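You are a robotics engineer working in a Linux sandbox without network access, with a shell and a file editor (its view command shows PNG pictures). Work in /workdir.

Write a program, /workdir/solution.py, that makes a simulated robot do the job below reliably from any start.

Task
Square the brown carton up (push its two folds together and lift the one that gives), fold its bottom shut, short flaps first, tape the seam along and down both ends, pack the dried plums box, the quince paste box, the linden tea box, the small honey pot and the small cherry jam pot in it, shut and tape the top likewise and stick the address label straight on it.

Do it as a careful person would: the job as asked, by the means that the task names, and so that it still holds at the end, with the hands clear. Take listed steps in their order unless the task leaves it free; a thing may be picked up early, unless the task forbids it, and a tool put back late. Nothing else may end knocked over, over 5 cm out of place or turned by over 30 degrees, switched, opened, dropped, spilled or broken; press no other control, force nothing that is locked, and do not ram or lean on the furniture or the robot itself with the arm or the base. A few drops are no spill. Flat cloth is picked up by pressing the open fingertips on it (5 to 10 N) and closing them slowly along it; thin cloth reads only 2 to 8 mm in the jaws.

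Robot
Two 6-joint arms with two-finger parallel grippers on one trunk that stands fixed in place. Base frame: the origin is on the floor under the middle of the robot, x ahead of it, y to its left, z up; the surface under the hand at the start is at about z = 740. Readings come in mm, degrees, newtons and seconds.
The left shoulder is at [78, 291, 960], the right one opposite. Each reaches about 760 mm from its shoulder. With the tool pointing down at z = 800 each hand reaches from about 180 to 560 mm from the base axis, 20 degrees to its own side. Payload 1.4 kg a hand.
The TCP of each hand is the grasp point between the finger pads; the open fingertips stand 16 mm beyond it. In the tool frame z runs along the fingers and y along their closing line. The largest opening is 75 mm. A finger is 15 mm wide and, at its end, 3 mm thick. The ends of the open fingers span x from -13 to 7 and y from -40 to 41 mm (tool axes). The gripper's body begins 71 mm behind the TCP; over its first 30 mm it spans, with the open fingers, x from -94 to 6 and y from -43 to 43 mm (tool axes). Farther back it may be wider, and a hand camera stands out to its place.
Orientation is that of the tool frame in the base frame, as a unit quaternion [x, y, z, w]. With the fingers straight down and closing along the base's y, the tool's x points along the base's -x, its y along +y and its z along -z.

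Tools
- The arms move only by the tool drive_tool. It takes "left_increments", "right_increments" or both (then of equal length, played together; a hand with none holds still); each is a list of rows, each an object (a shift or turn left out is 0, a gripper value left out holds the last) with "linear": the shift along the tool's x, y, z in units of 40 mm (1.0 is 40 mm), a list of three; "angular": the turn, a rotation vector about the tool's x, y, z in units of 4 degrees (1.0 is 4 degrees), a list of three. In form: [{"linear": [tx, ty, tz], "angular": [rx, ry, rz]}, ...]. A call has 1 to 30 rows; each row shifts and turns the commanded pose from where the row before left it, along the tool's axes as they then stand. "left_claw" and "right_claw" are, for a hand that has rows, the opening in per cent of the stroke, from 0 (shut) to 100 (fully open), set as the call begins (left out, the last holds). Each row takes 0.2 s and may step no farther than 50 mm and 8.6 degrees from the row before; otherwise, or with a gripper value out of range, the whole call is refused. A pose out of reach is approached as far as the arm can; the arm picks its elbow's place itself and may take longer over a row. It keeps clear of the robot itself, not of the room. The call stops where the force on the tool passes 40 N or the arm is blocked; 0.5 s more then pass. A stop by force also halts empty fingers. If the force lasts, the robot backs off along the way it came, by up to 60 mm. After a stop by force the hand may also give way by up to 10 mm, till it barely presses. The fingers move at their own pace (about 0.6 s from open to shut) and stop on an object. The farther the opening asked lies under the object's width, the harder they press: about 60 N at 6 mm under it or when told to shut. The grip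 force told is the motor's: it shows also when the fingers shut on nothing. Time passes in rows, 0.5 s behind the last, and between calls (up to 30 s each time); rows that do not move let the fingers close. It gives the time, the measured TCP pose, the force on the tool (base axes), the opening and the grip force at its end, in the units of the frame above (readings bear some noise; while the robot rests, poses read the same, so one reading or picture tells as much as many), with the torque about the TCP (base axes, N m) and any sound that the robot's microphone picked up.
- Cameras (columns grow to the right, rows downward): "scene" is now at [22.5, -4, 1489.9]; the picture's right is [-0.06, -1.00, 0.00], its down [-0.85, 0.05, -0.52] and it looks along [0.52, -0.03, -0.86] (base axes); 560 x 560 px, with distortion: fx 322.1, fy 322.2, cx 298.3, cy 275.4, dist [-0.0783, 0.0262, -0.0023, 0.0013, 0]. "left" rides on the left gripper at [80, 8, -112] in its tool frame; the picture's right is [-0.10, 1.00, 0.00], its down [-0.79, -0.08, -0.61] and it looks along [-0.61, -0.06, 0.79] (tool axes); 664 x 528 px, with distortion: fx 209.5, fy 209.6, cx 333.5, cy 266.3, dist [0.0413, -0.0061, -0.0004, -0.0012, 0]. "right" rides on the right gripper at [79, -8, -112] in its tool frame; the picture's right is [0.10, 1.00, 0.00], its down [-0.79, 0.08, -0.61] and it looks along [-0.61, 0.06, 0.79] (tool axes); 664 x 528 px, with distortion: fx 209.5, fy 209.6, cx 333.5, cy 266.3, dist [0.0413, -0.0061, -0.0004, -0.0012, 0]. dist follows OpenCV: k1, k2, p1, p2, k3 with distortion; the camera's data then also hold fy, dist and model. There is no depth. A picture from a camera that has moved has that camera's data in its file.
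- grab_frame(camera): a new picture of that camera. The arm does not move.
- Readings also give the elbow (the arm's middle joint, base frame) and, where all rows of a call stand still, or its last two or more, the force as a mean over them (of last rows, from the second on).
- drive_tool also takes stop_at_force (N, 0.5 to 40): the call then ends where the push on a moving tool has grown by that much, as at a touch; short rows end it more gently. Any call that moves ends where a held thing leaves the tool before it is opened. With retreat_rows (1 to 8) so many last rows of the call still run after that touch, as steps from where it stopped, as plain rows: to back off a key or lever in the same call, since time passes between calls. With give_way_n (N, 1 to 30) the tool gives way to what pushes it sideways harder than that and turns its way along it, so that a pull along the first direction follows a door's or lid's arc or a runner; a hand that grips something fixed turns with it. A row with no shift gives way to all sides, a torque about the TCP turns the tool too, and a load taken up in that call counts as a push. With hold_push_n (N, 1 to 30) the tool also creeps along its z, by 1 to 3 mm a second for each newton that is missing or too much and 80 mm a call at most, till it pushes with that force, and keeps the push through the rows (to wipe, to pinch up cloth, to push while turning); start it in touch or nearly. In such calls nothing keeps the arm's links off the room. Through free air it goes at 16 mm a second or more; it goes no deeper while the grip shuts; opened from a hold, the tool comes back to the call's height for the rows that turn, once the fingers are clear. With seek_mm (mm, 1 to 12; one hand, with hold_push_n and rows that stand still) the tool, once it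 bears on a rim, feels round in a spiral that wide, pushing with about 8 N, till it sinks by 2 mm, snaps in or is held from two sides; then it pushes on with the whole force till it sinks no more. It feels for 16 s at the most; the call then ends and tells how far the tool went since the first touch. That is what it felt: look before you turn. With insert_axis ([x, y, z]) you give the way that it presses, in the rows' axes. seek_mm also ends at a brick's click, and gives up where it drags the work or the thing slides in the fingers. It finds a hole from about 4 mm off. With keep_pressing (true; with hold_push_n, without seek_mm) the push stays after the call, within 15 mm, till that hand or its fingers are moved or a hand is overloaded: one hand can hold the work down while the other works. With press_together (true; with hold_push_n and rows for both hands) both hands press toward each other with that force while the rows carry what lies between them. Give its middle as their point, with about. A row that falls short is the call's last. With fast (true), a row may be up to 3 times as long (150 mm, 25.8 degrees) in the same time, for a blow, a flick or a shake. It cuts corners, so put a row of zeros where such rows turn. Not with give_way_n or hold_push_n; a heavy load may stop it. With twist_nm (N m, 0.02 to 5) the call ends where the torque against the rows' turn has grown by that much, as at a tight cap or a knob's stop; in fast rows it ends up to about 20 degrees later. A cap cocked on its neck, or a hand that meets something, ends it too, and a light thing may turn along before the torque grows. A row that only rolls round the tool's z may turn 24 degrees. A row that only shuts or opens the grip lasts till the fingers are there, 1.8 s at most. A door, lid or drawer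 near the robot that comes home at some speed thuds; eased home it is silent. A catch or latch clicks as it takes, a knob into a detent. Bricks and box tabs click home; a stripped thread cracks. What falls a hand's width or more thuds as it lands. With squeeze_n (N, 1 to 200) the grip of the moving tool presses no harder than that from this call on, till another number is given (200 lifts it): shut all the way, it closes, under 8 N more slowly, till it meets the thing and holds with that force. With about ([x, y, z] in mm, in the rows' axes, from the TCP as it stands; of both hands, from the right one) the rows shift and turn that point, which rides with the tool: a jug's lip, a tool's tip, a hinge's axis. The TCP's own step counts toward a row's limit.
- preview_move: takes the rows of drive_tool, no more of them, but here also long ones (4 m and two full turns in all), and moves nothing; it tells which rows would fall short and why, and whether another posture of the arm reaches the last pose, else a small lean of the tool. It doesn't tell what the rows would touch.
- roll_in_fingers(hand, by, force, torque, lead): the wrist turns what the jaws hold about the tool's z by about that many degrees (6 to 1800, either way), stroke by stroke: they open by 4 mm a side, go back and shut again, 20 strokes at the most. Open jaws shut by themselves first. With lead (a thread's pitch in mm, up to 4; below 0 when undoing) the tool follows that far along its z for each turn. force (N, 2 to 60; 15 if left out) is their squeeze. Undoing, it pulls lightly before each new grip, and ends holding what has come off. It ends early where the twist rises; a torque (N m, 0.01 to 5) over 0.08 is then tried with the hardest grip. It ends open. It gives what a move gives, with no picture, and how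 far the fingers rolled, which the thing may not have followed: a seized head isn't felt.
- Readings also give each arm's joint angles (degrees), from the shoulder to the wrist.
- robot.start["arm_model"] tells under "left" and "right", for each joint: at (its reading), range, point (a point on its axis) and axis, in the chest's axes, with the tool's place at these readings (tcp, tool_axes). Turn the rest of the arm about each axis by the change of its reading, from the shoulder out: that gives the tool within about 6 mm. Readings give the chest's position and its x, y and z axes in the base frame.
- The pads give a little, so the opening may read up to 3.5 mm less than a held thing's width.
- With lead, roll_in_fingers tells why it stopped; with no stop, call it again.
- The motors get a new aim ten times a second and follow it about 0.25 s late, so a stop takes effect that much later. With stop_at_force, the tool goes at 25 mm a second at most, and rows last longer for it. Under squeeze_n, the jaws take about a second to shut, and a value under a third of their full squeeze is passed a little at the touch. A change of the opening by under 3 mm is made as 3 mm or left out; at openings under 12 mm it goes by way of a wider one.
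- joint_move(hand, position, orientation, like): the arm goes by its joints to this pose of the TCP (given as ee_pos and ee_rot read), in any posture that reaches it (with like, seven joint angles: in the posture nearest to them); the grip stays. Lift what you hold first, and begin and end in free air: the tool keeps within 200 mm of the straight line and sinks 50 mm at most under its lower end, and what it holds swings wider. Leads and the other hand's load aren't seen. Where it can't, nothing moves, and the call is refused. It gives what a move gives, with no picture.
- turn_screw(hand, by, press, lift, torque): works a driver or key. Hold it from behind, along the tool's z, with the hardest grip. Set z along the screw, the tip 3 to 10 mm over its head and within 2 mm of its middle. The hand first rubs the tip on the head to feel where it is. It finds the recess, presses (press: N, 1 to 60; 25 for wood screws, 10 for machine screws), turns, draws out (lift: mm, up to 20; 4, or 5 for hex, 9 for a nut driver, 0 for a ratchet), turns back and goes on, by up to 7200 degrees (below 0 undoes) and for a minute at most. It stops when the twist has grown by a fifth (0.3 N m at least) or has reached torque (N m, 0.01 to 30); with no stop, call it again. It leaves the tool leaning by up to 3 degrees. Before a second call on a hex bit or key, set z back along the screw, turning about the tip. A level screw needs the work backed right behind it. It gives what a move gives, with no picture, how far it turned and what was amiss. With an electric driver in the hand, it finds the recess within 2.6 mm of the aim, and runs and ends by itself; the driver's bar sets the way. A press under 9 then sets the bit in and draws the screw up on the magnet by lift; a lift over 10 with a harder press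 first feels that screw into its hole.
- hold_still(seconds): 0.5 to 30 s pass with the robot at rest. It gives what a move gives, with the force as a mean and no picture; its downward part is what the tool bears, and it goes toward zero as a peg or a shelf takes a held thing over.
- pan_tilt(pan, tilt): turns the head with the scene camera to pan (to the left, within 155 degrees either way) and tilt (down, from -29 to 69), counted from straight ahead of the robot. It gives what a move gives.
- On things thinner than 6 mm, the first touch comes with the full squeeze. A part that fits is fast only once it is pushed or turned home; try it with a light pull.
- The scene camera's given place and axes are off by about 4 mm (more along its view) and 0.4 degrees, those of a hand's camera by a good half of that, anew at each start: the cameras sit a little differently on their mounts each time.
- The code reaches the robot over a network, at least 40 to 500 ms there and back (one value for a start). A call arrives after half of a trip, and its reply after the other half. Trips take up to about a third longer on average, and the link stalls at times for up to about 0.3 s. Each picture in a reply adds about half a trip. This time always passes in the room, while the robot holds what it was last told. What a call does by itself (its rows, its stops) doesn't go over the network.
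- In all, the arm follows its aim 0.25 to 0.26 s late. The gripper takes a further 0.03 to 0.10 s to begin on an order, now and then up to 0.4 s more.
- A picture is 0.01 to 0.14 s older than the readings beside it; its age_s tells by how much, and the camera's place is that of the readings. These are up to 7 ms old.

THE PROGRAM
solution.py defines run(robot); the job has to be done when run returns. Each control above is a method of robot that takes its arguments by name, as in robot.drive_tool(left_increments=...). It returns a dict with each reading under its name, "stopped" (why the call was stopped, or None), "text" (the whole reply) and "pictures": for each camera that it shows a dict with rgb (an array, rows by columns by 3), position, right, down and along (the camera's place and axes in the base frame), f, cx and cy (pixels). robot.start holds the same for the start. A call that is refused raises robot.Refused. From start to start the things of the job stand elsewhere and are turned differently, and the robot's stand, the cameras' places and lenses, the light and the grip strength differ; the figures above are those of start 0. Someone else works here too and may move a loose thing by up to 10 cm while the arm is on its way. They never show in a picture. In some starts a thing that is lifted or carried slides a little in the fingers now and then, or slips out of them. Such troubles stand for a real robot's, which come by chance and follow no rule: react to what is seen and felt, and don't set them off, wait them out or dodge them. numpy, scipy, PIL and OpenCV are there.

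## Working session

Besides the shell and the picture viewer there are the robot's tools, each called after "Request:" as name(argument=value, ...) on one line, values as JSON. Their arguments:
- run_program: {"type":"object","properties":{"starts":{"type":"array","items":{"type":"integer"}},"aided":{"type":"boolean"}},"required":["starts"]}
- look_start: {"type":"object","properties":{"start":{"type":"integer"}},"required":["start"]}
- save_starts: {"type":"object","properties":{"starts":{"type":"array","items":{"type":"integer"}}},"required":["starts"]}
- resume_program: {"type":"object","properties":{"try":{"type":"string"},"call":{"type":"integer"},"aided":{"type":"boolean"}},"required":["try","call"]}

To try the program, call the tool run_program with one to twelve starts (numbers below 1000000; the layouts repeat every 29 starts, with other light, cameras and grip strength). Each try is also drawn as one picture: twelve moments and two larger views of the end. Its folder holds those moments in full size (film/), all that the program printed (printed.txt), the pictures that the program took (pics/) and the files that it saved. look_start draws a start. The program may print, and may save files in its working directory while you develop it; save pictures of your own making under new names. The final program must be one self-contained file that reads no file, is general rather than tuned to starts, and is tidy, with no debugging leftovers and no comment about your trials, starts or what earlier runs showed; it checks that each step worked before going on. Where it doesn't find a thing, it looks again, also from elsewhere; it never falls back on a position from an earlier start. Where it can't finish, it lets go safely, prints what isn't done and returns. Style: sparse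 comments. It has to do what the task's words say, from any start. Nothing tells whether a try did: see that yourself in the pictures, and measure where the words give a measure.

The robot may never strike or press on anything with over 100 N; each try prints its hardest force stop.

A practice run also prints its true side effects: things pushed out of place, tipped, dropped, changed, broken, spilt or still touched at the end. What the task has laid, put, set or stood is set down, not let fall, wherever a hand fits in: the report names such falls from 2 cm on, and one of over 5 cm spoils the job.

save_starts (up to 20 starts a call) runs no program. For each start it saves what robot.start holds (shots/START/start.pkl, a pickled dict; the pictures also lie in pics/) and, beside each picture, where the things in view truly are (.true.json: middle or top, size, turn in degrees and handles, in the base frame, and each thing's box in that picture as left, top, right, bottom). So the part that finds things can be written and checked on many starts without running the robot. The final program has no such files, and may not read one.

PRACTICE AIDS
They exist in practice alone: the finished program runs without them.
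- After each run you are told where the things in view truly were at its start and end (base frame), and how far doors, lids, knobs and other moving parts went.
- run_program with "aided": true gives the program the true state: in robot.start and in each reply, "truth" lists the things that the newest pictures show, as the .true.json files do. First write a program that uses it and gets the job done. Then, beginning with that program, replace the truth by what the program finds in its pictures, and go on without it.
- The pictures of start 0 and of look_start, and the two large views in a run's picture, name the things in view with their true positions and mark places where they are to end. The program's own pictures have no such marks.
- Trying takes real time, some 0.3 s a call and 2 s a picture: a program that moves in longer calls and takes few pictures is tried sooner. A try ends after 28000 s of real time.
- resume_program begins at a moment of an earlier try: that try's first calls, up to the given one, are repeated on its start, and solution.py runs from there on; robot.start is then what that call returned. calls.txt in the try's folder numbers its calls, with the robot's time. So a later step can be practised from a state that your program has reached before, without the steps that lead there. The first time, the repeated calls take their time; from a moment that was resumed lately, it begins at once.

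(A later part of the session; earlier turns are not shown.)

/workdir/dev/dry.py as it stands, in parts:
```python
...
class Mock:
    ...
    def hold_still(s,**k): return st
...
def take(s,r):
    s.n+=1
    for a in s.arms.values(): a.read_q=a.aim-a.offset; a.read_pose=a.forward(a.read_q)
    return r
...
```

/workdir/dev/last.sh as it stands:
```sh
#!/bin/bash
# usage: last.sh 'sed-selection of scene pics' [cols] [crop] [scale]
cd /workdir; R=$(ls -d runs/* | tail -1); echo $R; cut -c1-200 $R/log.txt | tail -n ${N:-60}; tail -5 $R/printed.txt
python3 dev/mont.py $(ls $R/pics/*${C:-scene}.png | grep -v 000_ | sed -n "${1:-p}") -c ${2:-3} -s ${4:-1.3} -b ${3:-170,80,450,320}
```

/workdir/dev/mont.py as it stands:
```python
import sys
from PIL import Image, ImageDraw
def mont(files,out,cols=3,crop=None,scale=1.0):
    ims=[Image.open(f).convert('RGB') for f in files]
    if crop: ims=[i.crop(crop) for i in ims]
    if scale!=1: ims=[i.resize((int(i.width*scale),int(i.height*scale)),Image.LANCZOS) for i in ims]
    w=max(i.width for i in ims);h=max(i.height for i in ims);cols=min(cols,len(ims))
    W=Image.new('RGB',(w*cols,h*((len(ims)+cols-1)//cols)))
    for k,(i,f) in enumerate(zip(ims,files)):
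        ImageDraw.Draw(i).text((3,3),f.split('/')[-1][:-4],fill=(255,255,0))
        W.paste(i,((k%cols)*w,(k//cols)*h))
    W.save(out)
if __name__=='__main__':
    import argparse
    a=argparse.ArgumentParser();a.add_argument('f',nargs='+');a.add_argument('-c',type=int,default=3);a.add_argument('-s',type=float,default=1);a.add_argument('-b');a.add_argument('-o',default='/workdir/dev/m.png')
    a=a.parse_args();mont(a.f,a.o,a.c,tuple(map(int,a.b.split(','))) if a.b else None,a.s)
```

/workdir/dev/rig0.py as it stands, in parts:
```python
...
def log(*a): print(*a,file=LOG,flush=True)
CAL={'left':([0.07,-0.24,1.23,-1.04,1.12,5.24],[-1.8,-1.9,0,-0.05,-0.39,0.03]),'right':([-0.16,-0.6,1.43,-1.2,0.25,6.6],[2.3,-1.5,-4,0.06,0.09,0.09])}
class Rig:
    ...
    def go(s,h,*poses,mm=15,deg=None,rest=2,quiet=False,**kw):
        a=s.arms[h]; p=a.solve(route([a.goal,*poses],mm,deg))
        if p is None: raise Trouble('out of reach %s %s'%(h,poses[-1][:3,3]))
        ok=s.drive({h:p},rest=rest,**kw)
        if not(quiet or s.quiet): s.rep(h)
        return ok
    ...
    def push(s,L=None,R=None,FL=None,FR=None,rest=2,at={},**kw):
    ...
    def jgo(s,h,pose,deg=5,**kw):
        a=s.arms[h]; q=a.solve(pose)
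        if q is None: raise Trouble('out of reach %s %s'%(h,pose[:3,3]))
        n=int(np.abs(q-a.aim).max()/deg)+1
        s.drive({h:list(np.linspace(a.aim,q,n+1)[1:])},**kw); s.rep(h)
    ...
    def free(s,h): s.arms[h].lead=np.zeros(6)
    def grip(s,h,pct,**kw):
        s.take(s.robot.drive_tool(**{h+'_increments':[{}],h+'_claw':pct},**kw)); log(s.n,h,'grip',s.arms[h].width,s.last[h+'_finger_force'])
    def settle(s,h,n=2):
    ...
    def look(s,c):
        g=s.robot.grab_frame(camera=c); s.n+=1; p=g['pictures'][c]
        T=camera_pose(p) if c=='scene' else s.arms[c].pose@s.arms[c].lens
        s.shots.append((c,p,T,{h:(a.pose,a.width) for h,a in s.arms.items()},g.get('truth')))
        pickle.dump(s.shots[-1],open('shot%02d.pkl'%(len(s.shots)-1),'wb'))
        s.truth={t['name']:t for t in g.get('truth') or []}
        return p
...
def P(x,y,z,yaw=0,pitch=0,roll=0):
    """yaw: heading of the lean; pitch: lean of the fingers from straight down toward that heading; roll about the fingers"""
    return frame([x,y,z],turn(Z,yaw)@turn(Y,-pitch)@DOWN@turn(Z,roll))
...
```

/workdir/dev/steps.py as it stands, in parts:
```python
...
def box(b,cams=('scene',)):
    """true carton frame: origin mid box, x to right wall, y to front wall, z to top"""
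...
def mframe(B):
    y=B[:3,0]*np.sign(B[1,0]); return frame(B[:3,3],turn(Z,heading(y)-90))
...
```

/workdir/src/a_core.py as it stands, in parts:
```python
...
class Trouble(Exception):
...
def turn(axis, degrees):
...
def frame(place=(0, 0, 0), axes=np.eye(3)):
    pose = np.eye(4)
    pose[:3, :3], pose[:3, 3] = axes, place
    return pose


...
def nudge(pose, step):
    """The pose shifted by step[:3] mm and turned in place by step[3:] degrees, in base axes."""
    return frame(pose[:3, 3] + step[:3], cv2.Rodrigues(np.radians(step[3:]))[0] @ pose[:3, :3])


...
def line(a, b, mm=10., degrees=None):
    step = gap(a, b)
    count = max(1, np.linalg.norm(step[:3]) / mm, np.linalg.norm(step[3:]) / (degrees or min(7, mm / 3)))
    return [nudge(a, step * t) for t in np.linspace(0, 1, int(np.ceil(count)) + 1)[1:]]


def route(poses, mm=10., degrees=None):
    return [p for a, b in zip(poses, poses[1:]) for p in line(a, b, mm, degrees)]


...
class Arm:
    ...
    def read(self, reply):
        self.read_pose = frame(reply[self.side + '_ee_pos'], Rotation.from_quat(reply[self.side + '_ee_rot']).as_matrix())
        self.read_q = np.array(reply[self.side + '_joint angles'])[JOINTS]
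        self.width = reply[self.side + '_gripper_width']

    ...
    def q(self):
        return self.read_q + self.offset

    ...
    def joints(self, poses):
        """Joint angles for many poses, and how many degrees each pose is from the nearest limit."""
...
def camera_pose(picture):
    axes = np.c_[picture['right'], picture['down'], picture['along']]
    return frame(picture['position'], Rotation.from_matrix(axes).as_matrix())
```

Request:
resume_program(try="026_start12", call=57, aided=true)

```text
start 12: the program crashed; ended at 197 s after 17 calls; force stops 0; side effects: sk parcel right is still touched; sk parcel left is still touched; picture: runs/029_start12/film.png
truly, at the start (base frame, mm): brown carton middle [440.0, 25.0, 742.0], turned -90.0 degrees; dried plums box middle [327.0, 244.0, 758.0], turned 77.0 degrees; brown carton inside top [395.0, 25.0, 818.0], turned -90.0 degrees; quince paste box middle [357.0, 420.0, 754.0], turned -6.0 degrees; linden tea box middle [530.0, 435.0, 760.0], turned -176.0 degrees; small honey pot middle [483.0, -488.0, 761.0], turned 83.0 degrees; small cherry jam pot middle [563.0, -473.0, 761.0], turned 130.0 degrees; address label middle [550.0, 240.0, 815.0], turned -90.0 degrees; red tape gun middle [456.0, -341.0, 769.0], turned 2.0 degrees; brown carton left bottom flap middle [355.0, 60.0, 748.0], turned to 0.0 degrees (shut 90.0, open 0.0); brown carton front bottom flap middle [351.0, 25.0, 742.0], turned to 0.0 degrees (shut 90.0, open 0.0); brown carton left wall middle [440.0, 60.0, 748.0], turned to 2.0 degrees (shut 90.0, open 0.0); brown carton right bottom flap middle [355.0, -160.0, 744.0], turned to -0.0 degrees (shut 90.0, open 0.0); brown carton left top flap middle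 [525.0, 60.0, 748.0], turned to 0.0 degrees (shut 90.0, open 0.0); brown carton back bottom flap middle [351.0, -125.0, 751.0], turned to 0.0 degrees (shut 90.0, open 0.0); label feeder middle [576.0, 240.0, 777.0], turned -90.0 degrees
truly, at the end (base frame, mm): brown carton middle [422.0, 7.0, 742.0], turned -98.0 degrees; dried plums box middle [327.0, 244.0, 758.0], turned 77.0 degrees; quince paste box middle [357.0, 420.0, 754.0], turned -6.0 degrees; linden tea box middle [530.0, 435.0, 760.0], turned -176.0 degrees; small honey pot middle [483.0, -488.0, 761.0], turned 83.0 degrees; small cherry jam pot middle [563.0, -473.0, 761.0], turned 130.0 degrees; address label middle [550.0, 240.0, 815.0], turned -90.0 degrees; brown carton left wall middle [438.0, 120.0, 819.0], turned to 91.6 degrees (shut 90.0, open 0.0); brown carton right wall middle [406.0, -101.0, 819.0], turned to 91.5 degrees (shut 90.0, open 0.0); brown carton left top flap middle [522.0, 107.0, 819.0], turned to 1.3 degrees (shut 90.0, open 0.0); brown carton right top flap middle [490.0, -113.0, 819.0], turned to -0.0 degrees (shut 90.0, open 0.0); brown carton right bottom flap middle [322.0, -89.0, 819.0], turned to -0.0 degrees (shut 90.0, open 0.0); brown carton left bottom flap middle [354.0, 132.0, 819.0], turned to 0.0 degrees (shut 90.0, open 0.0); brown carton back wall middle [422.0, 12.0, 895.0], turned to 88.5 degrees (shut 90.0, open 0.0); brown carton back top flap middle [510.0, -1.0, 896.0], turned to -1.2 degrees (shut 90.0, open 0.0); brown carton front top flap middle [510.0, -5.0, 742.0], turned to 0.2 degrees (shut 90.0, open 0.0)
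truly, parts that move: brown carton left bottom flap turns from 90 (shut) to 0 (open) degrees: 0 at the start, 0 to 0 on the way, 0 at the end; brown carton front bottom flap turns from 90 (shut) to 0 (open) degrees: 0 at the start, 0 to 0.7 on the way, 0.7 at the end; brown carton left wall turns from 90 (shut) to 0 (open) degrees: 2 at the start, 2 to 92.6 on the way, 91.6 at the end; brown carton right bottom flap turns from 90 (shut) to 0 (open) degrees: -0 at the start, -0 to -0 on the way, -0 at the end; brown carton left top flap turns from 90 (shut) to 0 (open) degrees: 0 at the start, 0 to 1.3 on the way, 1.3 at the end; brown carton back bottom flap turns from 90 (shut) to 0 (open) degrees: 0 at the start, 0 to 0 on the way, 0 at the end; brown carton right wall turns from 90 (shut) to 0 (open) degrees: 92.6 at the start, 89.2 to 92.6 on the way, 91.5 at the end; brown carton right top flap turns from 90 (shut) to 0 (open) degrees: -0 at the start, -0 to -0 on the way, -0 at the end
Traceback (most recent call last):
  File "solution.py", line 20, in run
    mv(line(M,V,10),g0,0,12); box(b)
    ~~^^^^^^^^^^^^^^^^^^^^^^
  File "solution.py", line 11, in mv
    b.push(*[[palm(m,h,g,o) for m,g,o in zip(Ms,gs,outs)] for h in SIDES],-F,F,**k)
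    ~~~~~~^^^^^^^^^^^^^^^^^^^^^^^^^^^^^^^^^^^^^^^^^^^^^^^^^^^^^^^^^^^^^^^^^^^^^^^^^
  File "/workdir/dev/rig0.py", line 68, in push
    if ps[h] is None: raise Trouble('out of reach '+h)
                      ^^^^^^^^^^^^^^^^^^^^^^^^^^^^^^^^
a_core.Trouble: out of reach right
```

```bash
cd /workdir; R=$(ls -d runs/* | tail -1); cut -c1-220 $R/log.txt | tail -n +7
```

```text
    tips left [-10.9 110.7 -29.2  22.4 111.9  27.7] [0.9, 2.0, 3.0]
    tips right [  16.4 -112.3   21.7  -17.7 -111.8  -34.8] [-1.6, -1.7, 5.0]
188.1 [('brown carton left wall', [432.0, 119.0, 819.0])]
    tips left [-13.4 108.2 -29.8  19.5 109.   27.5] [1.6, 13.2, 2.5]
    tips right [  15.4 -110.4   22.6  -18.3 -109.9  -34.1] [0.3, -12.2, 3.7]
190.5 [('brown carton left wall', [432.0, 119.0, 819.0])]
10   BOX a=89.4 [422.1   8.9 818.6] x [  -9. -100.   -0.] z [100.  -9.   1.] res 3.4 
    tips left [ -6.  108.9  14.4  24.5 109.4  72.8] [4.7, 11.1, -2.4]
    tips right [  11.3 -109.9   66.7  -21.7 -109.3    9.6] [0.1, -10.0, -3.2]
192.3 [('brown carton left wall', [440.0, 119.0, 823.0])]
12   BOX a=91.5 [421.7   6.1 819.5] x [-14. -99.  -0.] z [ 99. -14.   0.] res 3.4 
13   BOX a=91.5 [421.7   6.1 819.5] x [-14. -99.  -0.] z [ 99. -14.   0.] res 3.4 
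14   BOX a=91.5 [421.7   6.1 819.5] x [-14. -99.  -0.] z [ 99. -14.   0.] res 3.4 
15   BOX a=91.5 [421.7   6.1 819.5] x [-14. -99.  -0.] z [ 99. -14.   0.] res 3.4 
    tips left [ -7.1 108.6 -28.4  24.8 109.1  29.4] [-0.5, 11.4, 3.7]
    tips right [  12.4 -109.4   21.7  -21.8 -109.4  -34.8] [-2.5, -12.1, 5.0]
196.5 [('brown carton left wall', [438.0, 120.0, 819.0])]
17   BOX a=91.6 [421.8   7.4 818.9] x [-14. -99.   0.] z [ 99. -14.  -0.] res 3.6 
```

```bash
cd /workdir
cat > solution.py <<'E'
import sys; sys.path.insert(0,'/workdir/dev')
from steps import *
def pinch(M,h,g,back=0):
    return M@frame([-100,SIGN[h]*110,0],turn(Y,-g)@DOWN)@frame([0,0,-back])
def run(robot):
    b=Rig(robot); b.quiet=True
    M=mframe(box(b)); g0=60
    for h in SIDES:
        b.free(h); b.grip(h,45); b.jgo(h,pinch(M,h,g0,130)); b.go(h,pinch(M,h,g0,60),pinch(M,h,g0,0)); b.settle(h)
    box(b); b.look('left'); b.look('right')
    for h in SIDES: b.grip(h,0)
    box(b)
    M2=frame([400,0,866],turn(Y,90)); up=frame([0,0,20])
    Ms=[nudge(M,gap(M,M2)*t+[0,0,25*np.sin(np.pi*t)+15*t+25*np.sin(np.pi*t**.6),0,0,0]) for t in np.linspace(0,1,25)[1:]]
    for part in (Ms[:6],Ms[6:14],Ms[14:]):
        b.push(*[[pinch(m,h,g0) for m in part] for h in SIDES]); log(part[-1][:3,3],part[-1][:3,0]); box(b)
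    b.take(robot.hold_still(seconds=5)); box(b)
    b.push(*[[pinch(m,h,g0) for m in line(Ms[-1],M2,4)] for h in SIDES]); box(b)
    for h in SIDES: b.grip(h,45)
    b.push(*[[pinch(M2,h,g0,k) for k in range(10,51,10)] for h in SIDES]); box(b)
    b.go('left',P(330,260,980,-10,20)); b.go('right',P(330,-260,980,10,20)); box(b)
E
python3 dev/dry.py 26 57 2>&1 | tail -12 | grep -v '\^'
```

```text
57 166.5 s hold_still
Traceback (most recent call last):
  File "/workdir/dev/dry.py", line 35, in <module>
    import solution; solution.run(Mock()); print('dry ok')
  File "/workdir/solution.py", line 16, in run
    b.push(*[[pinch(m,h,g0) for m in part] for h in SIDES]); log(part[-1][:3,3],part[-1][:3,0]); box(b)
  File "/workdir/dev/rig0.py", line 68, in push
    if ps[h] is None: raise Trouble('out of reach '+h)
a_core.Trouble: out of reach left
```

```bash
cd /workdir; cat > dev/q.py <<'E'
import sys,os,pickle; sys.path[:0]=['/workdir/src','/workdir/dev']
os.makedirs('/tmp/dry',exist_ok=True); os.chdir('/tmp/dry')
from steps import *
st=pickle.load(open('/workdir/shots/12/start.pkl','rb'))
A={h:Arm(st,h) for h in SIDES}
for h in SIDES: A[h].offset=np.array(CAL[h][0])
def room(h,T): return A[h].joints(T)[1].min()
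E
python3 - <<'E'
import sys; sys.path.insert(0,'/workdir/dev')
from q import *
for z in (815,870,920,970,1000):
  print('z',z)
  for x in (280,320,360,400,440):
    print(x,[ (g,int(room('left',frame([x,110,z],turn(Y,-g)@DOWN)))) for g in (90,75,60,45,30,15,0,-15,-30)])
E
```

```text
z 815
280 [(90, -49), (75, 8), (60, 14), (45, 23), (30, 33), (15, 44), (0, 44), (-15, 30), (-30, 15)]
320 [(90, -44), (75, 11), (60, 17), (45, 27), (30, 39), (15, 52), (0, 41), (-15, 25), (-30, 7)]
360 [(90, -37), (75, 9), (60, 22), (45, 33), (30, 46), (15, 55), (0, 37), (-15, 18), (-30, -1)]
400 [(90, -29), (75, 10), (60, 28), (45, 40), (30, 54), (15, 52), (0, 32), (-15, 10), (-30, -20)]
440 [(90, -22), (75, 14), (60, 36), (45, 48), (30, 63), (15, 48), (0, 25), (-15, -2), (-30, -24)]
z 870
280 [(90, -33), (75, 9), (60, 19), (45, 29), (30, 39), (15, 45), (0, 32), (-15, 19), (-30, 5)]
320 [(90, -29), (75, 11), (60, 21), (45, 33), (30, 45), (15, 45), (0, 30), (-15, 14), (-30, -1)]
360 [(90, -23), (75, 15), (60, 25), (45, 38), (30, 52), (15, 43), (0, 26), (-15, 8), (-30, -10)]
400 [(90, -17), (75, 21), (60, 31), (45, 45), (30, 60), (15, 41), (0, 21), (-15, 0), (-30, -30)]
440 [(90, -10), (75, 28), (60, 38), (45, 52), (30, 59), (15, 37), (0, 15), (-15, -19), (-30, -29)]
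z 920
280 [(90, -9), (75, 15), (60, 26), (45, 37), (30, 45), (15, 33), (0, 21), (-15, 9), (-30, -3)]
320 [(90, -7), (75, 15), (60, 28), (45, 40), (30, 48), (15, 33), (0, 19), (-15, 4), (-30, -10)]
360 [(90, -4), (75, 19), (60, 31), (45, 45), (30, 49), (15, 32), (0, 16), (-15, -1), (-30, -20)]
400 [(90, 0), (75, 24), (60, 37), (45, 51), (30, 49), (15, 30), (0, 11), (-15, -10), (-30, -35)]
440 [(90, 2), (75, 30), (60, 43), (45, 59), (30, 48), (15, 27), (0, 4), (-15, -25), (-30, -34)]
z 970
280 [(90, 6), (75, 22), (60, 35), (45, 45), (30, 33), (15, 22), (0, 10), (-15, -1), (-30, -14)]
320 [(90, 9), (75, 22), (60, 36), (45, 50), (30, 36), (15, 22), (0, 8), (-15, -6), (-30, -21)]
360 [(90, 13), (75, 25), (60, 40), (45, 54), (30, 38), (15, 21), (0, 5), (-15, -12), (-30, -39)]
400 [(90, 17), (75, 30), (60, 44), (45, 58), (30, 38), (15, 19), (0, 0), (-15, -31), (-30, -40)]
440 [(90, 18), (75, 36), (60, 50), (45, 59), (30, 37), (15, 15), (0, -11), (-15, -29), (-30, -39)]
z 1000
280 [(90, 10), (75, 22), (60, 36), (45, 38), (30, 26), (15, 15), (0, 3), (-15, -8), (-30, -20)]
320 [(90, 12), (75, 28), (60, 42), (45, 44), (30, 29), (15, 15), (0, 1), (-15, -13), (-30, -29)]
360 [(90, 16), (75, 30), (60, 45), (45, 48), (30, 31), (15, 14), (0, -2), (-15, -21), (-30, -44)]
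400 [(90, 22), (75, 34), (60, 50), (45, 51), (30, 31), (15, 12), (0, -8), (-15, -34), (-30, -43)]
440 [(90, 27), (75, 40), (60, 55), (45, 52), (30, 30), (15, 8), (0, -23), (-15, -32), (-30, -42)]
```

```bash
cd /workdir; cat > solution.py <<'E'
import sys; sys.path.insert(0,'/workdir/dev')
from steps import *
def pinch(M,h,g,back=0):
    return M@frame([-103,SIGN[h]*110,25],turn(Y,-g)@DOWN)@frame([0,0,-back])
def run(robot):
    b=Rig(robot); b.quiet=True
    M=mframe(box(b)); g0=72
    for h in SIDES:
        b.free(h); b.grip(h,45); b.jgo(h,frame([0,0,60])@pinch(M,h,g0,60)); b.go(h,pinch(M,h,g0,60),pinch(M,h,g0,0)); b.settle(h)
    box(b); b.look('left'); b.look('right')
    for h in SIDES: b.grip(h,0)
    box(b)
    M2=frame([350,0,876],turn(Y,76))
    Ms=[nudge(M,gap(M,M2)*t+[0,0,10*np.sin(np.pi*t)+10*t+25*np.sin(np.pi*t**.6),0,0,0]) for t in np.linspace(0,1,25)[1:]]
    for part in (Ms[:6],Ms[6:14],Ms[14:]):
        b.push(*[[pinch(m,h,g0) for m in part] for h in SIDES]); log(part[-1][:3,3],part[-1][:3,0]); box(b)
    b.take(robot.hold_still(seconds=5)); box(b)
    b.push(*[[pinch(m,h,g0) for m in line(Ms[-1],M2,4)] for h in SIDES]); box(b)
    for h in SIDES: b.grip(h,45)
    box(b)
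    b.push(*[line(b.arms[h].goal,frame([0,0,55],np.eye(3))@pinch(M2,h,g0+20)) for h in SIDES]); box(b)
    b.go('left',P(330,260,980,-10,20)); b.go('right',P(330,-260,980,10,20)); box(b)
E
python3 dev/dry.py 26 57 2>&1 | tail -12 | grep -v '\^'
```

```text
57 166.5 s hold_still
Traceback (most recent call last):
  File "/workdir/dev/dry.py", line 35, in <module>
    import solution; solution.run(Mock()); print('dry ok')
  File "/workdir/solution.py", line 16, in run
    b.push(*[[pinch(m,h,g0) for m in part] for h in SIDES]); log(part[-1][:3,3],part[-1][:3,0]); box(b)
  File "/workdir/dev/rig0.py", line 68, in push
    if ps[h] is None: raise Trouble('out of reach '+h)
a_core.Trouble: out of reach left
```

```bash
cd /workdir; python3 - <<'E'
s=open('dev/rig0.py').read()
s=s.replace("            if ps[h] is None: raise Trouble('out of reach '+h)\n            F=","            if ps[h] is None: q,r=a.joints(p); raise Trouble('out of reach %s row %d/%d q %s at %s'%(h,r.argmin(),len(r),q[r.argmin()],p[r.argmin()][:3,3]))\n            F=")
s=s.replace("if p is None: raise Trouble('out of reach %s %s'%(h,poses[-1][:3,3]))","if p is None: q,r=a.joints(route([a.goal,*poses],mm,deg)); raise Trouble('out of reach %s %s row %d/%d q %s'%(h,poses[-1][:3,3],r.argmin(),len(r),q[r.argmin()]))")
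open('dev/rig0.py','w').write(s)
E
sed -i 's/M2=frame(\[350,0,876\],turn(Y,76))/M2=frame([340,0,876],turn(Y,70))/' solution.py
python3 dev/dry.py 26 57 2>&1 | tail -1
```

```text
dry ok
```

Request:
resume_program(try="026_start12", call=57, aided=true)

```text
start 12: the program ran to its end; ended at 217 s after 35 calls; force stops 0; side effects: none; picture: runs/030_start12/film.png
truly, at the start (base frame, mm): brown carton middle [440.0, 25.0, 742.0], turned -90.0 degrees; dried plums box middle [327.0, 244.0, 758.0], turned 77.0 degrees; brown carton inside top [395.0, 25.0, 818.0], turned -90.0 degrees; quince paste box middle [357.0, 420.0, 754.0], turned -6.0 degrees; linden tea box middle [530.0, 435.0, 760.0], turned -176.0 degrees; small honey pot middle [483.0, -488.0, 761.0], turned 83.0 degrees; small cherry jam pot middle [563.0, -473.0, 761.0], turned 130.0 degrees; address label middle [550.0, 240.0, 815.0], turned -90.0 degrees; red tape gun middle [456.0, -341.0, 769.0], turned 2.0 degrees; brown carton left bottom flap middle [355.0, 60.0, 748.0], turned to 0.0 degrees (shut 90.0, open 0.0); brown carton front bottom flap middle [351.0, 25.0, 742.0], turned to 0.0 degrees (shut 90.0, open 0.0); brown carton left wall middle [440.0, 60.0, 748.0], turned to 2.0 degrees (shut 90.0, open 0.0); brown carton right bottom flap middle [355.0, -160.0, 744.0], turned to -0.0 degrees (shut 90.0, open 0.0); brown carton left top flap middle [525.0, 60.0, 748.0], turned to 0.0 degrees (shut 90.0, open 0.0); brown carton back bottom flap middle [351.0, -125.0, 751.0], turned to 0.0 degrees (shut 90.0, open 0.0); label feeder middle [576.0, 240.0, 777.0], turned -90.0 degrees
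truly, at the end (base frame, mm): brown carton middle [422.0, 9.0, 742.0], turned -95.0 degrees; dried plums box middle [327.0, 244.0, 758.0], turned 77.0 degrees; brown carton inside top [378.0, 13.0, 818.0], turned -95.0 degrees; quince paste box middle [357.0, 420.0, 754.0], turned -6.0 degrees; linden tea box middle [530.0, 435.0, 760.0], turned -176.0 degrees; small honey pot middle [483.0, -488.0, 761.0], turned 83.0 degrees; small cherry jam pot middle [563.0, -473.0, 761.0], turned 130.0 degrees; address label middle [550.0, 240.0, 815.0], turned -90.0 degrees; brown carton right bottom flap middle [327.0, -91.0, 819.0], turned to -0.0 degrees (shut 90.0, open 0.0); brown carton back bottom flap middle [334.0, 24.0, 895.0], turned to 0.0 degrees (shut 90.0, open 0.0); brown carton left bottom flap middle [348.0, 132.0, 819.0], turned to 0.0 degrees (shut 90.0, open 0.0); brown carton right wall middle [412.0, -99.0, 819.0], turned to 92.6 degrees (shut 90.0, open 0.0); brown carton back wall middle [423.0, 16.0, 895.0], turned to 87.4 degrees (shut 90.0, open 0.0); brown carton left wall middle [433.0, 124.0, 819.0], turned to 92.6 degrees (shut 90.0, open 0.0); brown carton right top flap middle [497.0, -107.0, 819.0], turned to -0.0 degrees (shut 90.0, open 0.0); brown carton front bottom flap middle [334.0, 17.0, 742.0], turned to 0.7 degrees (shut 90.0, open 0.0)
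truly, parts that move: brown carton left bottom flap turns from 90 (shut) to 0 (open) degrees: 0 at the start, 0 to 0 on the way, 0 at the end; brown carton front bottom flap turns from 90 (shut) to 0 (open) degrees: 0 at the start, 0 to 0.7 on the way, 0.7 at the end; brown carton left wall turns from 90 (shut) to 0 (open) degrees: 2 at the start, 2 to 92.6 on the way, 92.6 at the end; brown carton right bottom flap turns from 90 (shut) to 0 (open) degrees: -0 at the start, -0 to -0 on the way, -0 at the end; brown carton left top flap turns from 90 (shut) to 0 (open) degrees: 0 at the start, 0 to 1.3 on the way, 1.3 at the end; brown carton back bottom flap turns from 90 (shut) to 0 (open) degrees: 0 at the start, 0 to 0 on the way, 0 at the end; brown carton right wall turns from 90 (shut) to 0 (open) degrees: 92.6 at the start, 92.6 to 92.6 on the way, 92.6 at the end; brown carton right top flap turns from 90 (shut) to 0 (open) degrees: -0 at the start, -0 to -0 on the way, -0 at the end
```

```bash
cd /workdir; dev/last.sh '2,$p' 4 150,40,450,340 1.0
```

```text
runs/030_start12
resumed /workdir/runs/026_start12/state.pkl
1   BOX a=92.6 [421.9   9.  819.6] x [  -9. -100.   -0.] z [100.  -9.  -0.] res 3.4 
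2 left grip 33.9 0.0
3 left at [277.8 132.4 923.5] err [ 5.  -1.   0.3 -0.9 -0.1  0.4] F [-17.3   3.9   8.3] w 33.9
   TEXT left hand out of reach, approached as far as the arm can: row 1 (row 1: the arm would meet the robot's body; short by 15.0 mm and 1.0 degrees)
   TEXT left hand out of reach, approached as far as the arm can: row 1 (row 1: the arm would meet the robot's body; short by 46.0 mm and 7.0 degrees)
   TEXT left hand out of reach, approached as far as the arm can: row 1 (row 1: the arm would meet the robot's body; short by 41.0 mm and 8.0 degrees)
6 left at [277.1 132.6 919. ] err [-52.6   4.5  74.4  -1.4  -0.    0.8] F [ 508.  -120.6 -247.5] w 33.9
7 right grip 33.9 0.1
8 right at [249.7 -86.6 918.1] err [-2.5 -1.2 -5.   1.8  1.1  0.1] F [-2.4 -1.4  3.2] w 33.9
   TEXT right hand out of reach, approached as far as the arm can: row 1 (row 1: the arm would meet the robot's body; short by 15.0 mm and 1.0 degrees)
   TEXT right hand out of reach, approached as far as the arm can: row 1 (row 1: the arm would meet the robot's body; short by 39.0 mm and 5.0 degrees)
   TEXT right hand out of reach, approached as far as the arm can: row 1 (row 1: the arm would meet the robot's body; short by 20.0 mm and 6.0 degrees)
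11 right at [248.4 -90.9 914.5] err [-60.7  -0.2  69.9   1.1   1.2   0.1] F [ 323.6   54.  -197.3] w 33.9
12   BOX a=92.6 [422.2   9.4 819.3] x [  -9. -100.   -0.] z [100.  -9.   1.] res 3.5 
15 left grip 0.0 45.7
16 right grip 0.0 46.0
17   BOX a=92.6 [422.3   9.4 818.6] x [  -9. -100.   -0.] z [100.  -9.   0.] res 3.6 
   TEXT left hand out of reach, approached as far as the arm can: row 4 (row 4: joint 4 at its end (1 is at the shoulder); short by 48.0 mm and 9.0 degrees)
[401.4   6.8 867.8] [ 1.  -0.1 -0.3]
19   BOX a=92.6 [422.3   9.  819. ] x [  -9. -100.   -0.] z [100.  -9.   1.] res 3.5 
   TEXT left hand out of reach, approached as far as the arm can: row 1 (row 1: the arm can't take that pose from this posture; short by 3.0 mm and 3.0 degrees)
[374.1   3.8 887.1] [ 0.8 -0.  -0.7]
21   BOX a=92.6 [422.3   9.  819. ] x [  -9. -100.   -0.] z [100.  -9.   1.] res 3.5 
[340.   0. 886.] [ 0.3  0.  -0.9]
23   BOX a=92.6 [422.3   9.  819. ] x [  -9. -100.   -0.] z [100.  -9.   1.] res 3.5 
25   BOX a=92.6 [422.3   9.  819. ] x [  -9. -100.   -0.] z [100.  -9.   1.] res 3.5 
27   BOX a=92.6 [422.3   9.  819. ] x [  -9. -100.   -0.] z [100.  -9.   1.] res 3.5 
28 left grip 33.9 0.0
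29 right grip 33.9 0.0
30   BOX a=92.6 [422.3   9.  819. ] x [  -9. -100.   -0.] z [100.  -9.   1.] res 3.5 
   TEXT left hand out of reach, approached as far as the arm can: row 3 (row 3: the arm can't take that pose from this posture; short by 7.0 mm and 2.0 degrees)
32   BOX a=92.6 [422.3   9.  819. ] x [  -9. -100.   -0.] z [100.  -9.   1.] res 3.5 
   TEXT left hand out of reach, approached as far as the arm can: row 6 (row 6: the arm would meet the robot's body; short by 11.0 mm and 1.0 degrees)
   TEXT right hand out of reach, approached as far as the arm can: row 10 (row 10: the arm would meet the robot's body; short by 13.0 mm and 1.0 degrees)
35   BOX a=92.6 [422.2   8.6 818.6] x [ -10. -100.   -0.] z [100. -10.   0.] res 3.6 
```

View /workdir/dev/m.png

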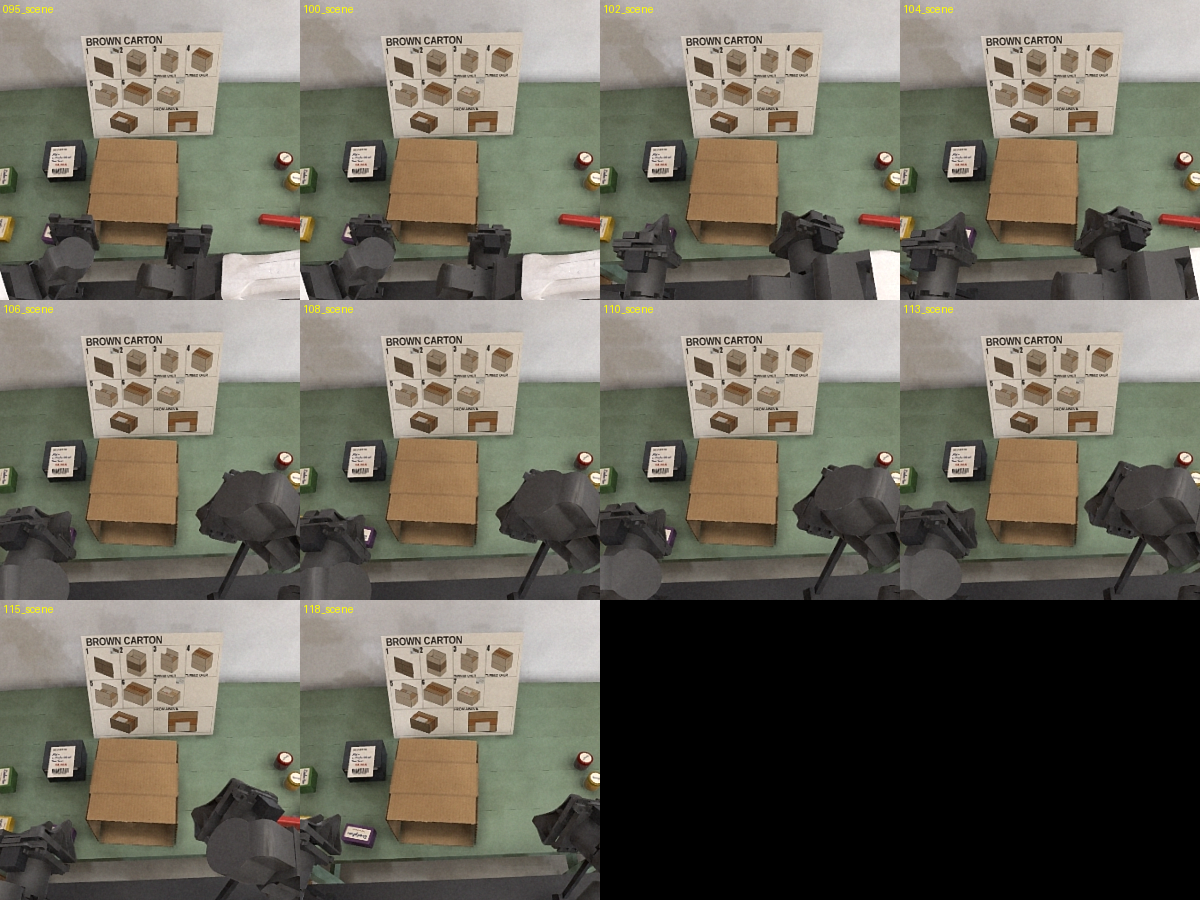

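```bash
cd /workdir; ls runs/030_start12/film/; python3 - <<'E'
import sys; sys.path.insert(0,'/workdir/dev')
from q import *
print(A['left'].points); print(st['arm_model']['left']['point'])
E
python3 -c "
from PIL import Image
im=Image.open('/workdir/runs/030_start12/film.png'); print(im.size)"; grep -n "preview" -r dev/*.py | head -3
```

```text
00_145s.png
01_166s.png
02_177s.png
03_185s.png
04_189s.png
05_192s.png
06_198s.png
07_204s.png
08_206s.png
09_210s.png
10_217s.png
11_217s.png
[[  60.1  300.   919.1]
 [  78.2  291.4  960. ]
 [ 105.9  278.4 1222.2]
 [ 331.8  171.8 1257.4]
 [ 367.5  154.9 1183.4]
 [ 331.7  171.5 1148.1]]
[[60.0, 300.0, -40.9], [78.1, 291.4, 0.0], [78.1, 291.4, 0.0], [105.8, 278.4, 262.2], [331.7, 171.8, 297.4], [367.4, 154.9, 223.4], [331.6, 171.5, 188.1]]
(1280, 1000)
```

View /workdir/runs/030_start12/film.png

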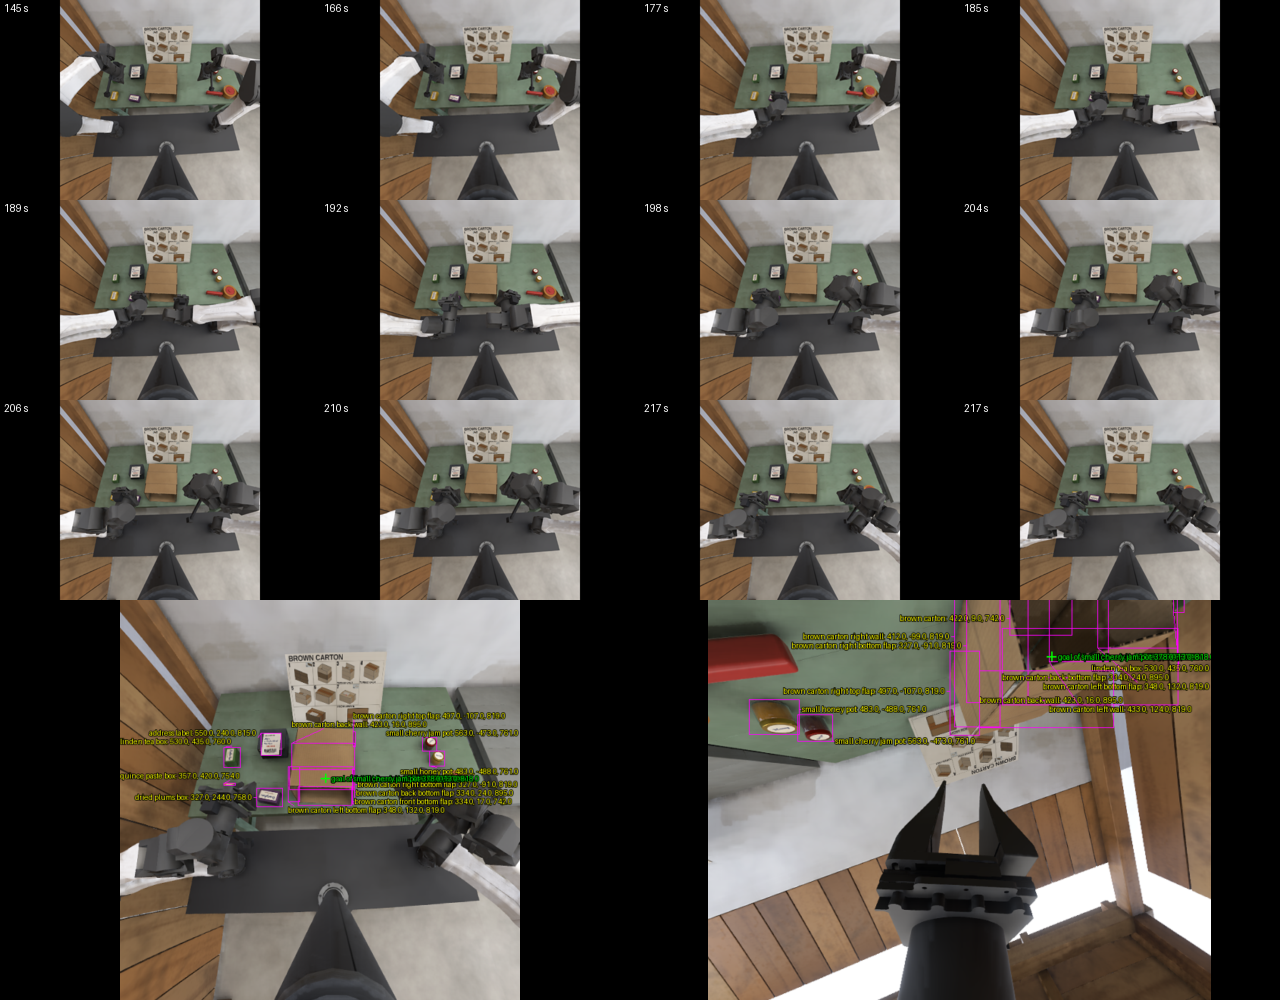

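```bash
cd /workdir; cat dev/cam.py; python3 - <<'E'
import sys; sys.path.insert(0,'/workdir/dev')
from q import *
import json
p=pickle.load(open('/workdir/shots/0/start.pkl','rb'))['pictures']['scene']
T=camera_pose(p); Km=np.array([[p['f'],0,p['cx']],[0,p['fy'],p['cy']],[0,0,1]])
for uv in [(68,403),(517,378),(35,546),(560,512),(300,507),(275,507),(325,507)]:
    n=cv2.undistortPoints(np.array([[uv]],float),Km,np.array(p['dist']))[0,0]; d=T[:3,:3]@[*n,1]
    print(uv,T[:3,3]+d*(892-T[2,3])/d[2])
E
cat > solution.py <<'E'
import sys; sys.path.insert(0,'/workdir/dev')
from steps import *
def run(robot):
    b=Rig(robot); b.quiet=True; rng=np.random.default_rng(0); out=[]
    b.jgo('right',P(300,-450,1000,-30,20)); b.jgo('left',P(380,200,1000,-20,30))
    a=b.left
    def pv(T):
        s=gap(a.sent,T).reshape(2,3)@a.sent[:3,:3]
        return robot.preview_move(left_increments=[{'linear':(s[0]/40).tolist(),'angular':(s[1]/4).tolist()}])
    n=0
    while n<250:
        T=P(rng.uniform(120,380),rng.uniform(-100,520),rng.uniform(760,1050),rng.uniform(-100,80),rng.uniform(-10,85),rng.uniform(-110,110))
        if a.joints(line(a.sent,T))[1].min()<7: continue
        r=pv(T); out.append((T,r['text'])); n+=1
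        if n<12: log({k:v for k,v in r.items() if k not in('truth','pictures')})
    pickle.dump((a.sent,out),open('pv.pkl','wb'))
E
```

```text
import numpy as np, cv2
def project(c,X,pos=None,Rc=None):
    pos=c['position'] if pos is None else pos
    Rc=np.c_[c['right'],c['down'],c['along']] if Rc is None else Rc
    v=(np.asarray(X,float)-pos)@Rc; z=np.maximum(v[...,2],1e-3); x=v[...,0]/z;y=v[...,1]/z
    k1,k2,p1,p2,k3=c['dist']; r2=np.minimum(x*x+y*y,5.5); d=1+r2*(k1+r2*(k2+r2*k3))
    return np.stack([c['f']*(x*d+2*p1*x*y+p2*(r2+2*x*x))+c['cx'],c['fy']*(y*d+p1*(r2+2*y*y)+2*p2*x*y)+c['cy']],-1),v[...,2]
def ortho(c,x0,x1,y0,y1,z,res=1,pos=None,Rc=None):
    X,Y=np.meshgrid(np.arange(x1,x0,-res),np.arange(y1,y0,-res),indexing='ij')
    uv,d=project(c,np.stack([X,Y,np.full_like(X,z,dtype=float)],-1),pos,Rc); uv[d<1]=-9
    return cv2.remap(c['rgb'],uv[...,0].astype('f4'),uv[...,1].astype('f4'),cv2.INTER_CUBIC)
(68, 403) [136.3 409.3 892. ]
(517, 378) [ 133.7 -421.2  892. ]
(35, 546) [-69.  398.3 892. ]
(560, 512) [ -74.2 -407.6  892. ]
(300, 507) [-37.1  -2.8 892. ]
(275, 507) [-35.  36. 892.]
(325, 507) [-39.5 -41.5 892. ]
```

Request:
run_program(starts=[12], aided=true)

```text
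start 12: the program ran to its end; ended at 95 s after 252 calls; force stops 0; side effects: none; picture: runs/031_start12/film.png
truly, at the start (base frame, mm): brown carton middle [440.0, 25.0, 742.0], turned -90.0 degrees; dried plums box middle [327.0, 244.0, 758.0], turned 77.0 degrees; brown carton inside top [395.0, 25.0, 818.0], turned -90.0 degrees; quince paste box middle [357.0, 420.0, 754.0], turned -6.0 degrees; linden tea box middle [530.0, 435.0, 760.0], turned -176.0 degrees; small honey pot middle [483.0, -488.0, 761.0], turned 83.0 degrees; small cherry jam pot middle [563.0, -473.0, 761.0], turned 130.0 degrees; address label middle [550.0, 240.0, 815.0], turned -90.0 degrees; red tape gun middle [456.0, -341.0, 769.0], turned 2.0 degrees; brown carton left bottom flap middle [355.0, 60.0, 748.0], turned to 0.0 degrees (shut 90.0, open 0.0); brown carton front bottom flap middle [351.0, 25.0, 742.0], turned to 0.0 degrees (shut 90.0, open 0.0); brown carton left wall middle [440.0, 60.0, 748.0], turned to 2.0 degrees (shut 90.0, open 0.0); brown carton right bottom flap middle [355.0, -160.0, 744.0], turned to -0.0 degrees (shut 90.0, open 0.0); brown carton left top flap middle [525.0, 60.0, 748.0], turned to 0.0 degrees (shut 90.0, open 0.0); brown carton back bottom flap middle [351.0, -125.0, 751.0], turned to 0.0 degrees (shut 90.0, open 0.0); label feeder middle [576.0, 240.0, 777.0], turned -90.0 degrees
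truly, at the end (base frame, mm): brown carton middle [440.0, 25.0, 742.0], turned -90.0 degrees; dried plums box middle [327.0, 244.0, 758.0], turned 77.0 degrees; brown carton inside top [395.0, 25.0, 818.0], turned -90.0 degrees; quince paste box middle [357.0, 420.0, 754.0], turned -6.0 degrees; linden tea box middle [530.0, 435.0, 760.0], turned -176.0 degrees; small honey pot middle [483.0, -488.0, 761.0], turned 83.0 degrees; small cherry jam pot middle [563.0, -473.0, 761.0], turned 130.0 degrees; address label middle [550.0, 240.0, 815.0], turned -90.0 degrees; brown carton left bottom flap middle [355.0, 60.0, 748.0], turned to 0.0 degrees (shut 90.0, open 0.0); brown carton left wall middle [440.0, 60.0, 748.0], turned to 2.0 degrees (shut 90.0, open 0.0); label feeder middle [576.0, 240.0, 777.0], turned -90.0 degrees; brown carton front bottom flap middle [351.0, 25.0, 742.0], turned to 0.0 degrees (shut 90.0, open 0.0); red tape gun middle [456.0, -341.0, 769.0], turned 2.0 degrees; brown carton left top flap middle [525.0, 60.0, 748.0], turned to 0.0 degrees (shut 90.0, open 0.0); brown carton front top flap middle [529.0, 25.0, 742.0], turned to 0.0 degrees (shut 90.0, open 0.0); brown carton right bottom flap middle [355.0, -160.0, 744.0], turned to -0.0 degrees (shut 90.0, open 0.0)
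truly, parts that move: brown carton left bottom flap turns from 90 (shut) to 0 (open) degrees: 0 at the start, 0 to 0 on the way, 0 at the end; brown carton front bottom flap turns from 90 (shut) to 0 (open) degrees: 0 at the start, 0 to 0 on the way, 0 at the end; brown carton left wall turns from 90 (shut) to 0 (open) degrees: 2 at the start, 2 to 2 on the way, 2 at the end; brown carton right bottom flap turns from 90 (shut) to 0 (open) degrees: -0 at the start, -0 to -0 on the way, -0 at the end; brown carton left top flap turns from 90 (shut) to 0 (open) degrees: 0 at the start, 0 to 0 on the way, 0 at the end; brown carton back bottom flap turns from 90 (shut) to 0 (open) degrees: 0 at the start, 0 to 0 on the way, 0 at the end; brown carton front top flap turns from 90 (shut) to 0 (open) degrees: 0 at the start, 0 to 0 on the way, 0 at the end
```

```bash
cd /workdir; R=$(ls -d runs/* | tail -1); cut -c1-400 $R/log.txt | head -14
```

```text
1 right at [ 300.7 -448.8 1000.5] err [ 0.7  1.3  0.5 -0.  -0.2  0. ] F [-0.1 -0.4 -0.3] w 75.1
2 left at [379.5 199.2 999.3] err [-0.6 -0.8 -0.8 -0.2  0.5 -0.1] F [0.4 0.2 0. ] w 75.1
{'stopped': None, 'text': 'every row is in reach', 'every row is in reach': ''}
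{'stopped': None, 'text': 'every row is in reach', 'every row is in reach': ''}
{'stopped': None, 'text': 'every row is in reach', 'every row is in reach': ''}
{'stopped': None, 'text': 'every row is in reach', 'every row is in reach': ''}
{'stopped': None, 'text': 'every row is in reach', 'every row is in reach': ''}
{'stopped': None, 'text': 'every row is in reach', 'every row is in reach': ''}
{'stopped': None, 'text': 'every row is in reach', 'every row is in reach': ''}
{'stopped': None, 'text': 'every row is in reach', 'every row is in reach': ''}
{'stopped': None, 'text': 'every row is in reach', 'every row is in reach': ''}
{'stopped': None, 'text': "left hand would fall short: row 1 (row 1: the arm would meet the robot's body; short by 102.0 mm and 6.0 degrees; no clear posture reaches the last pose from here)", 'left hand would fall short': "row 1 (row 1: the arm would meet the robot's body; short by 102.0 mm and 6.0 degrees; no clear posture reaches the last pose from here)"}
{'stopped': None, 'text': 'every row is in reach', 'every row is in reach': ''}
```

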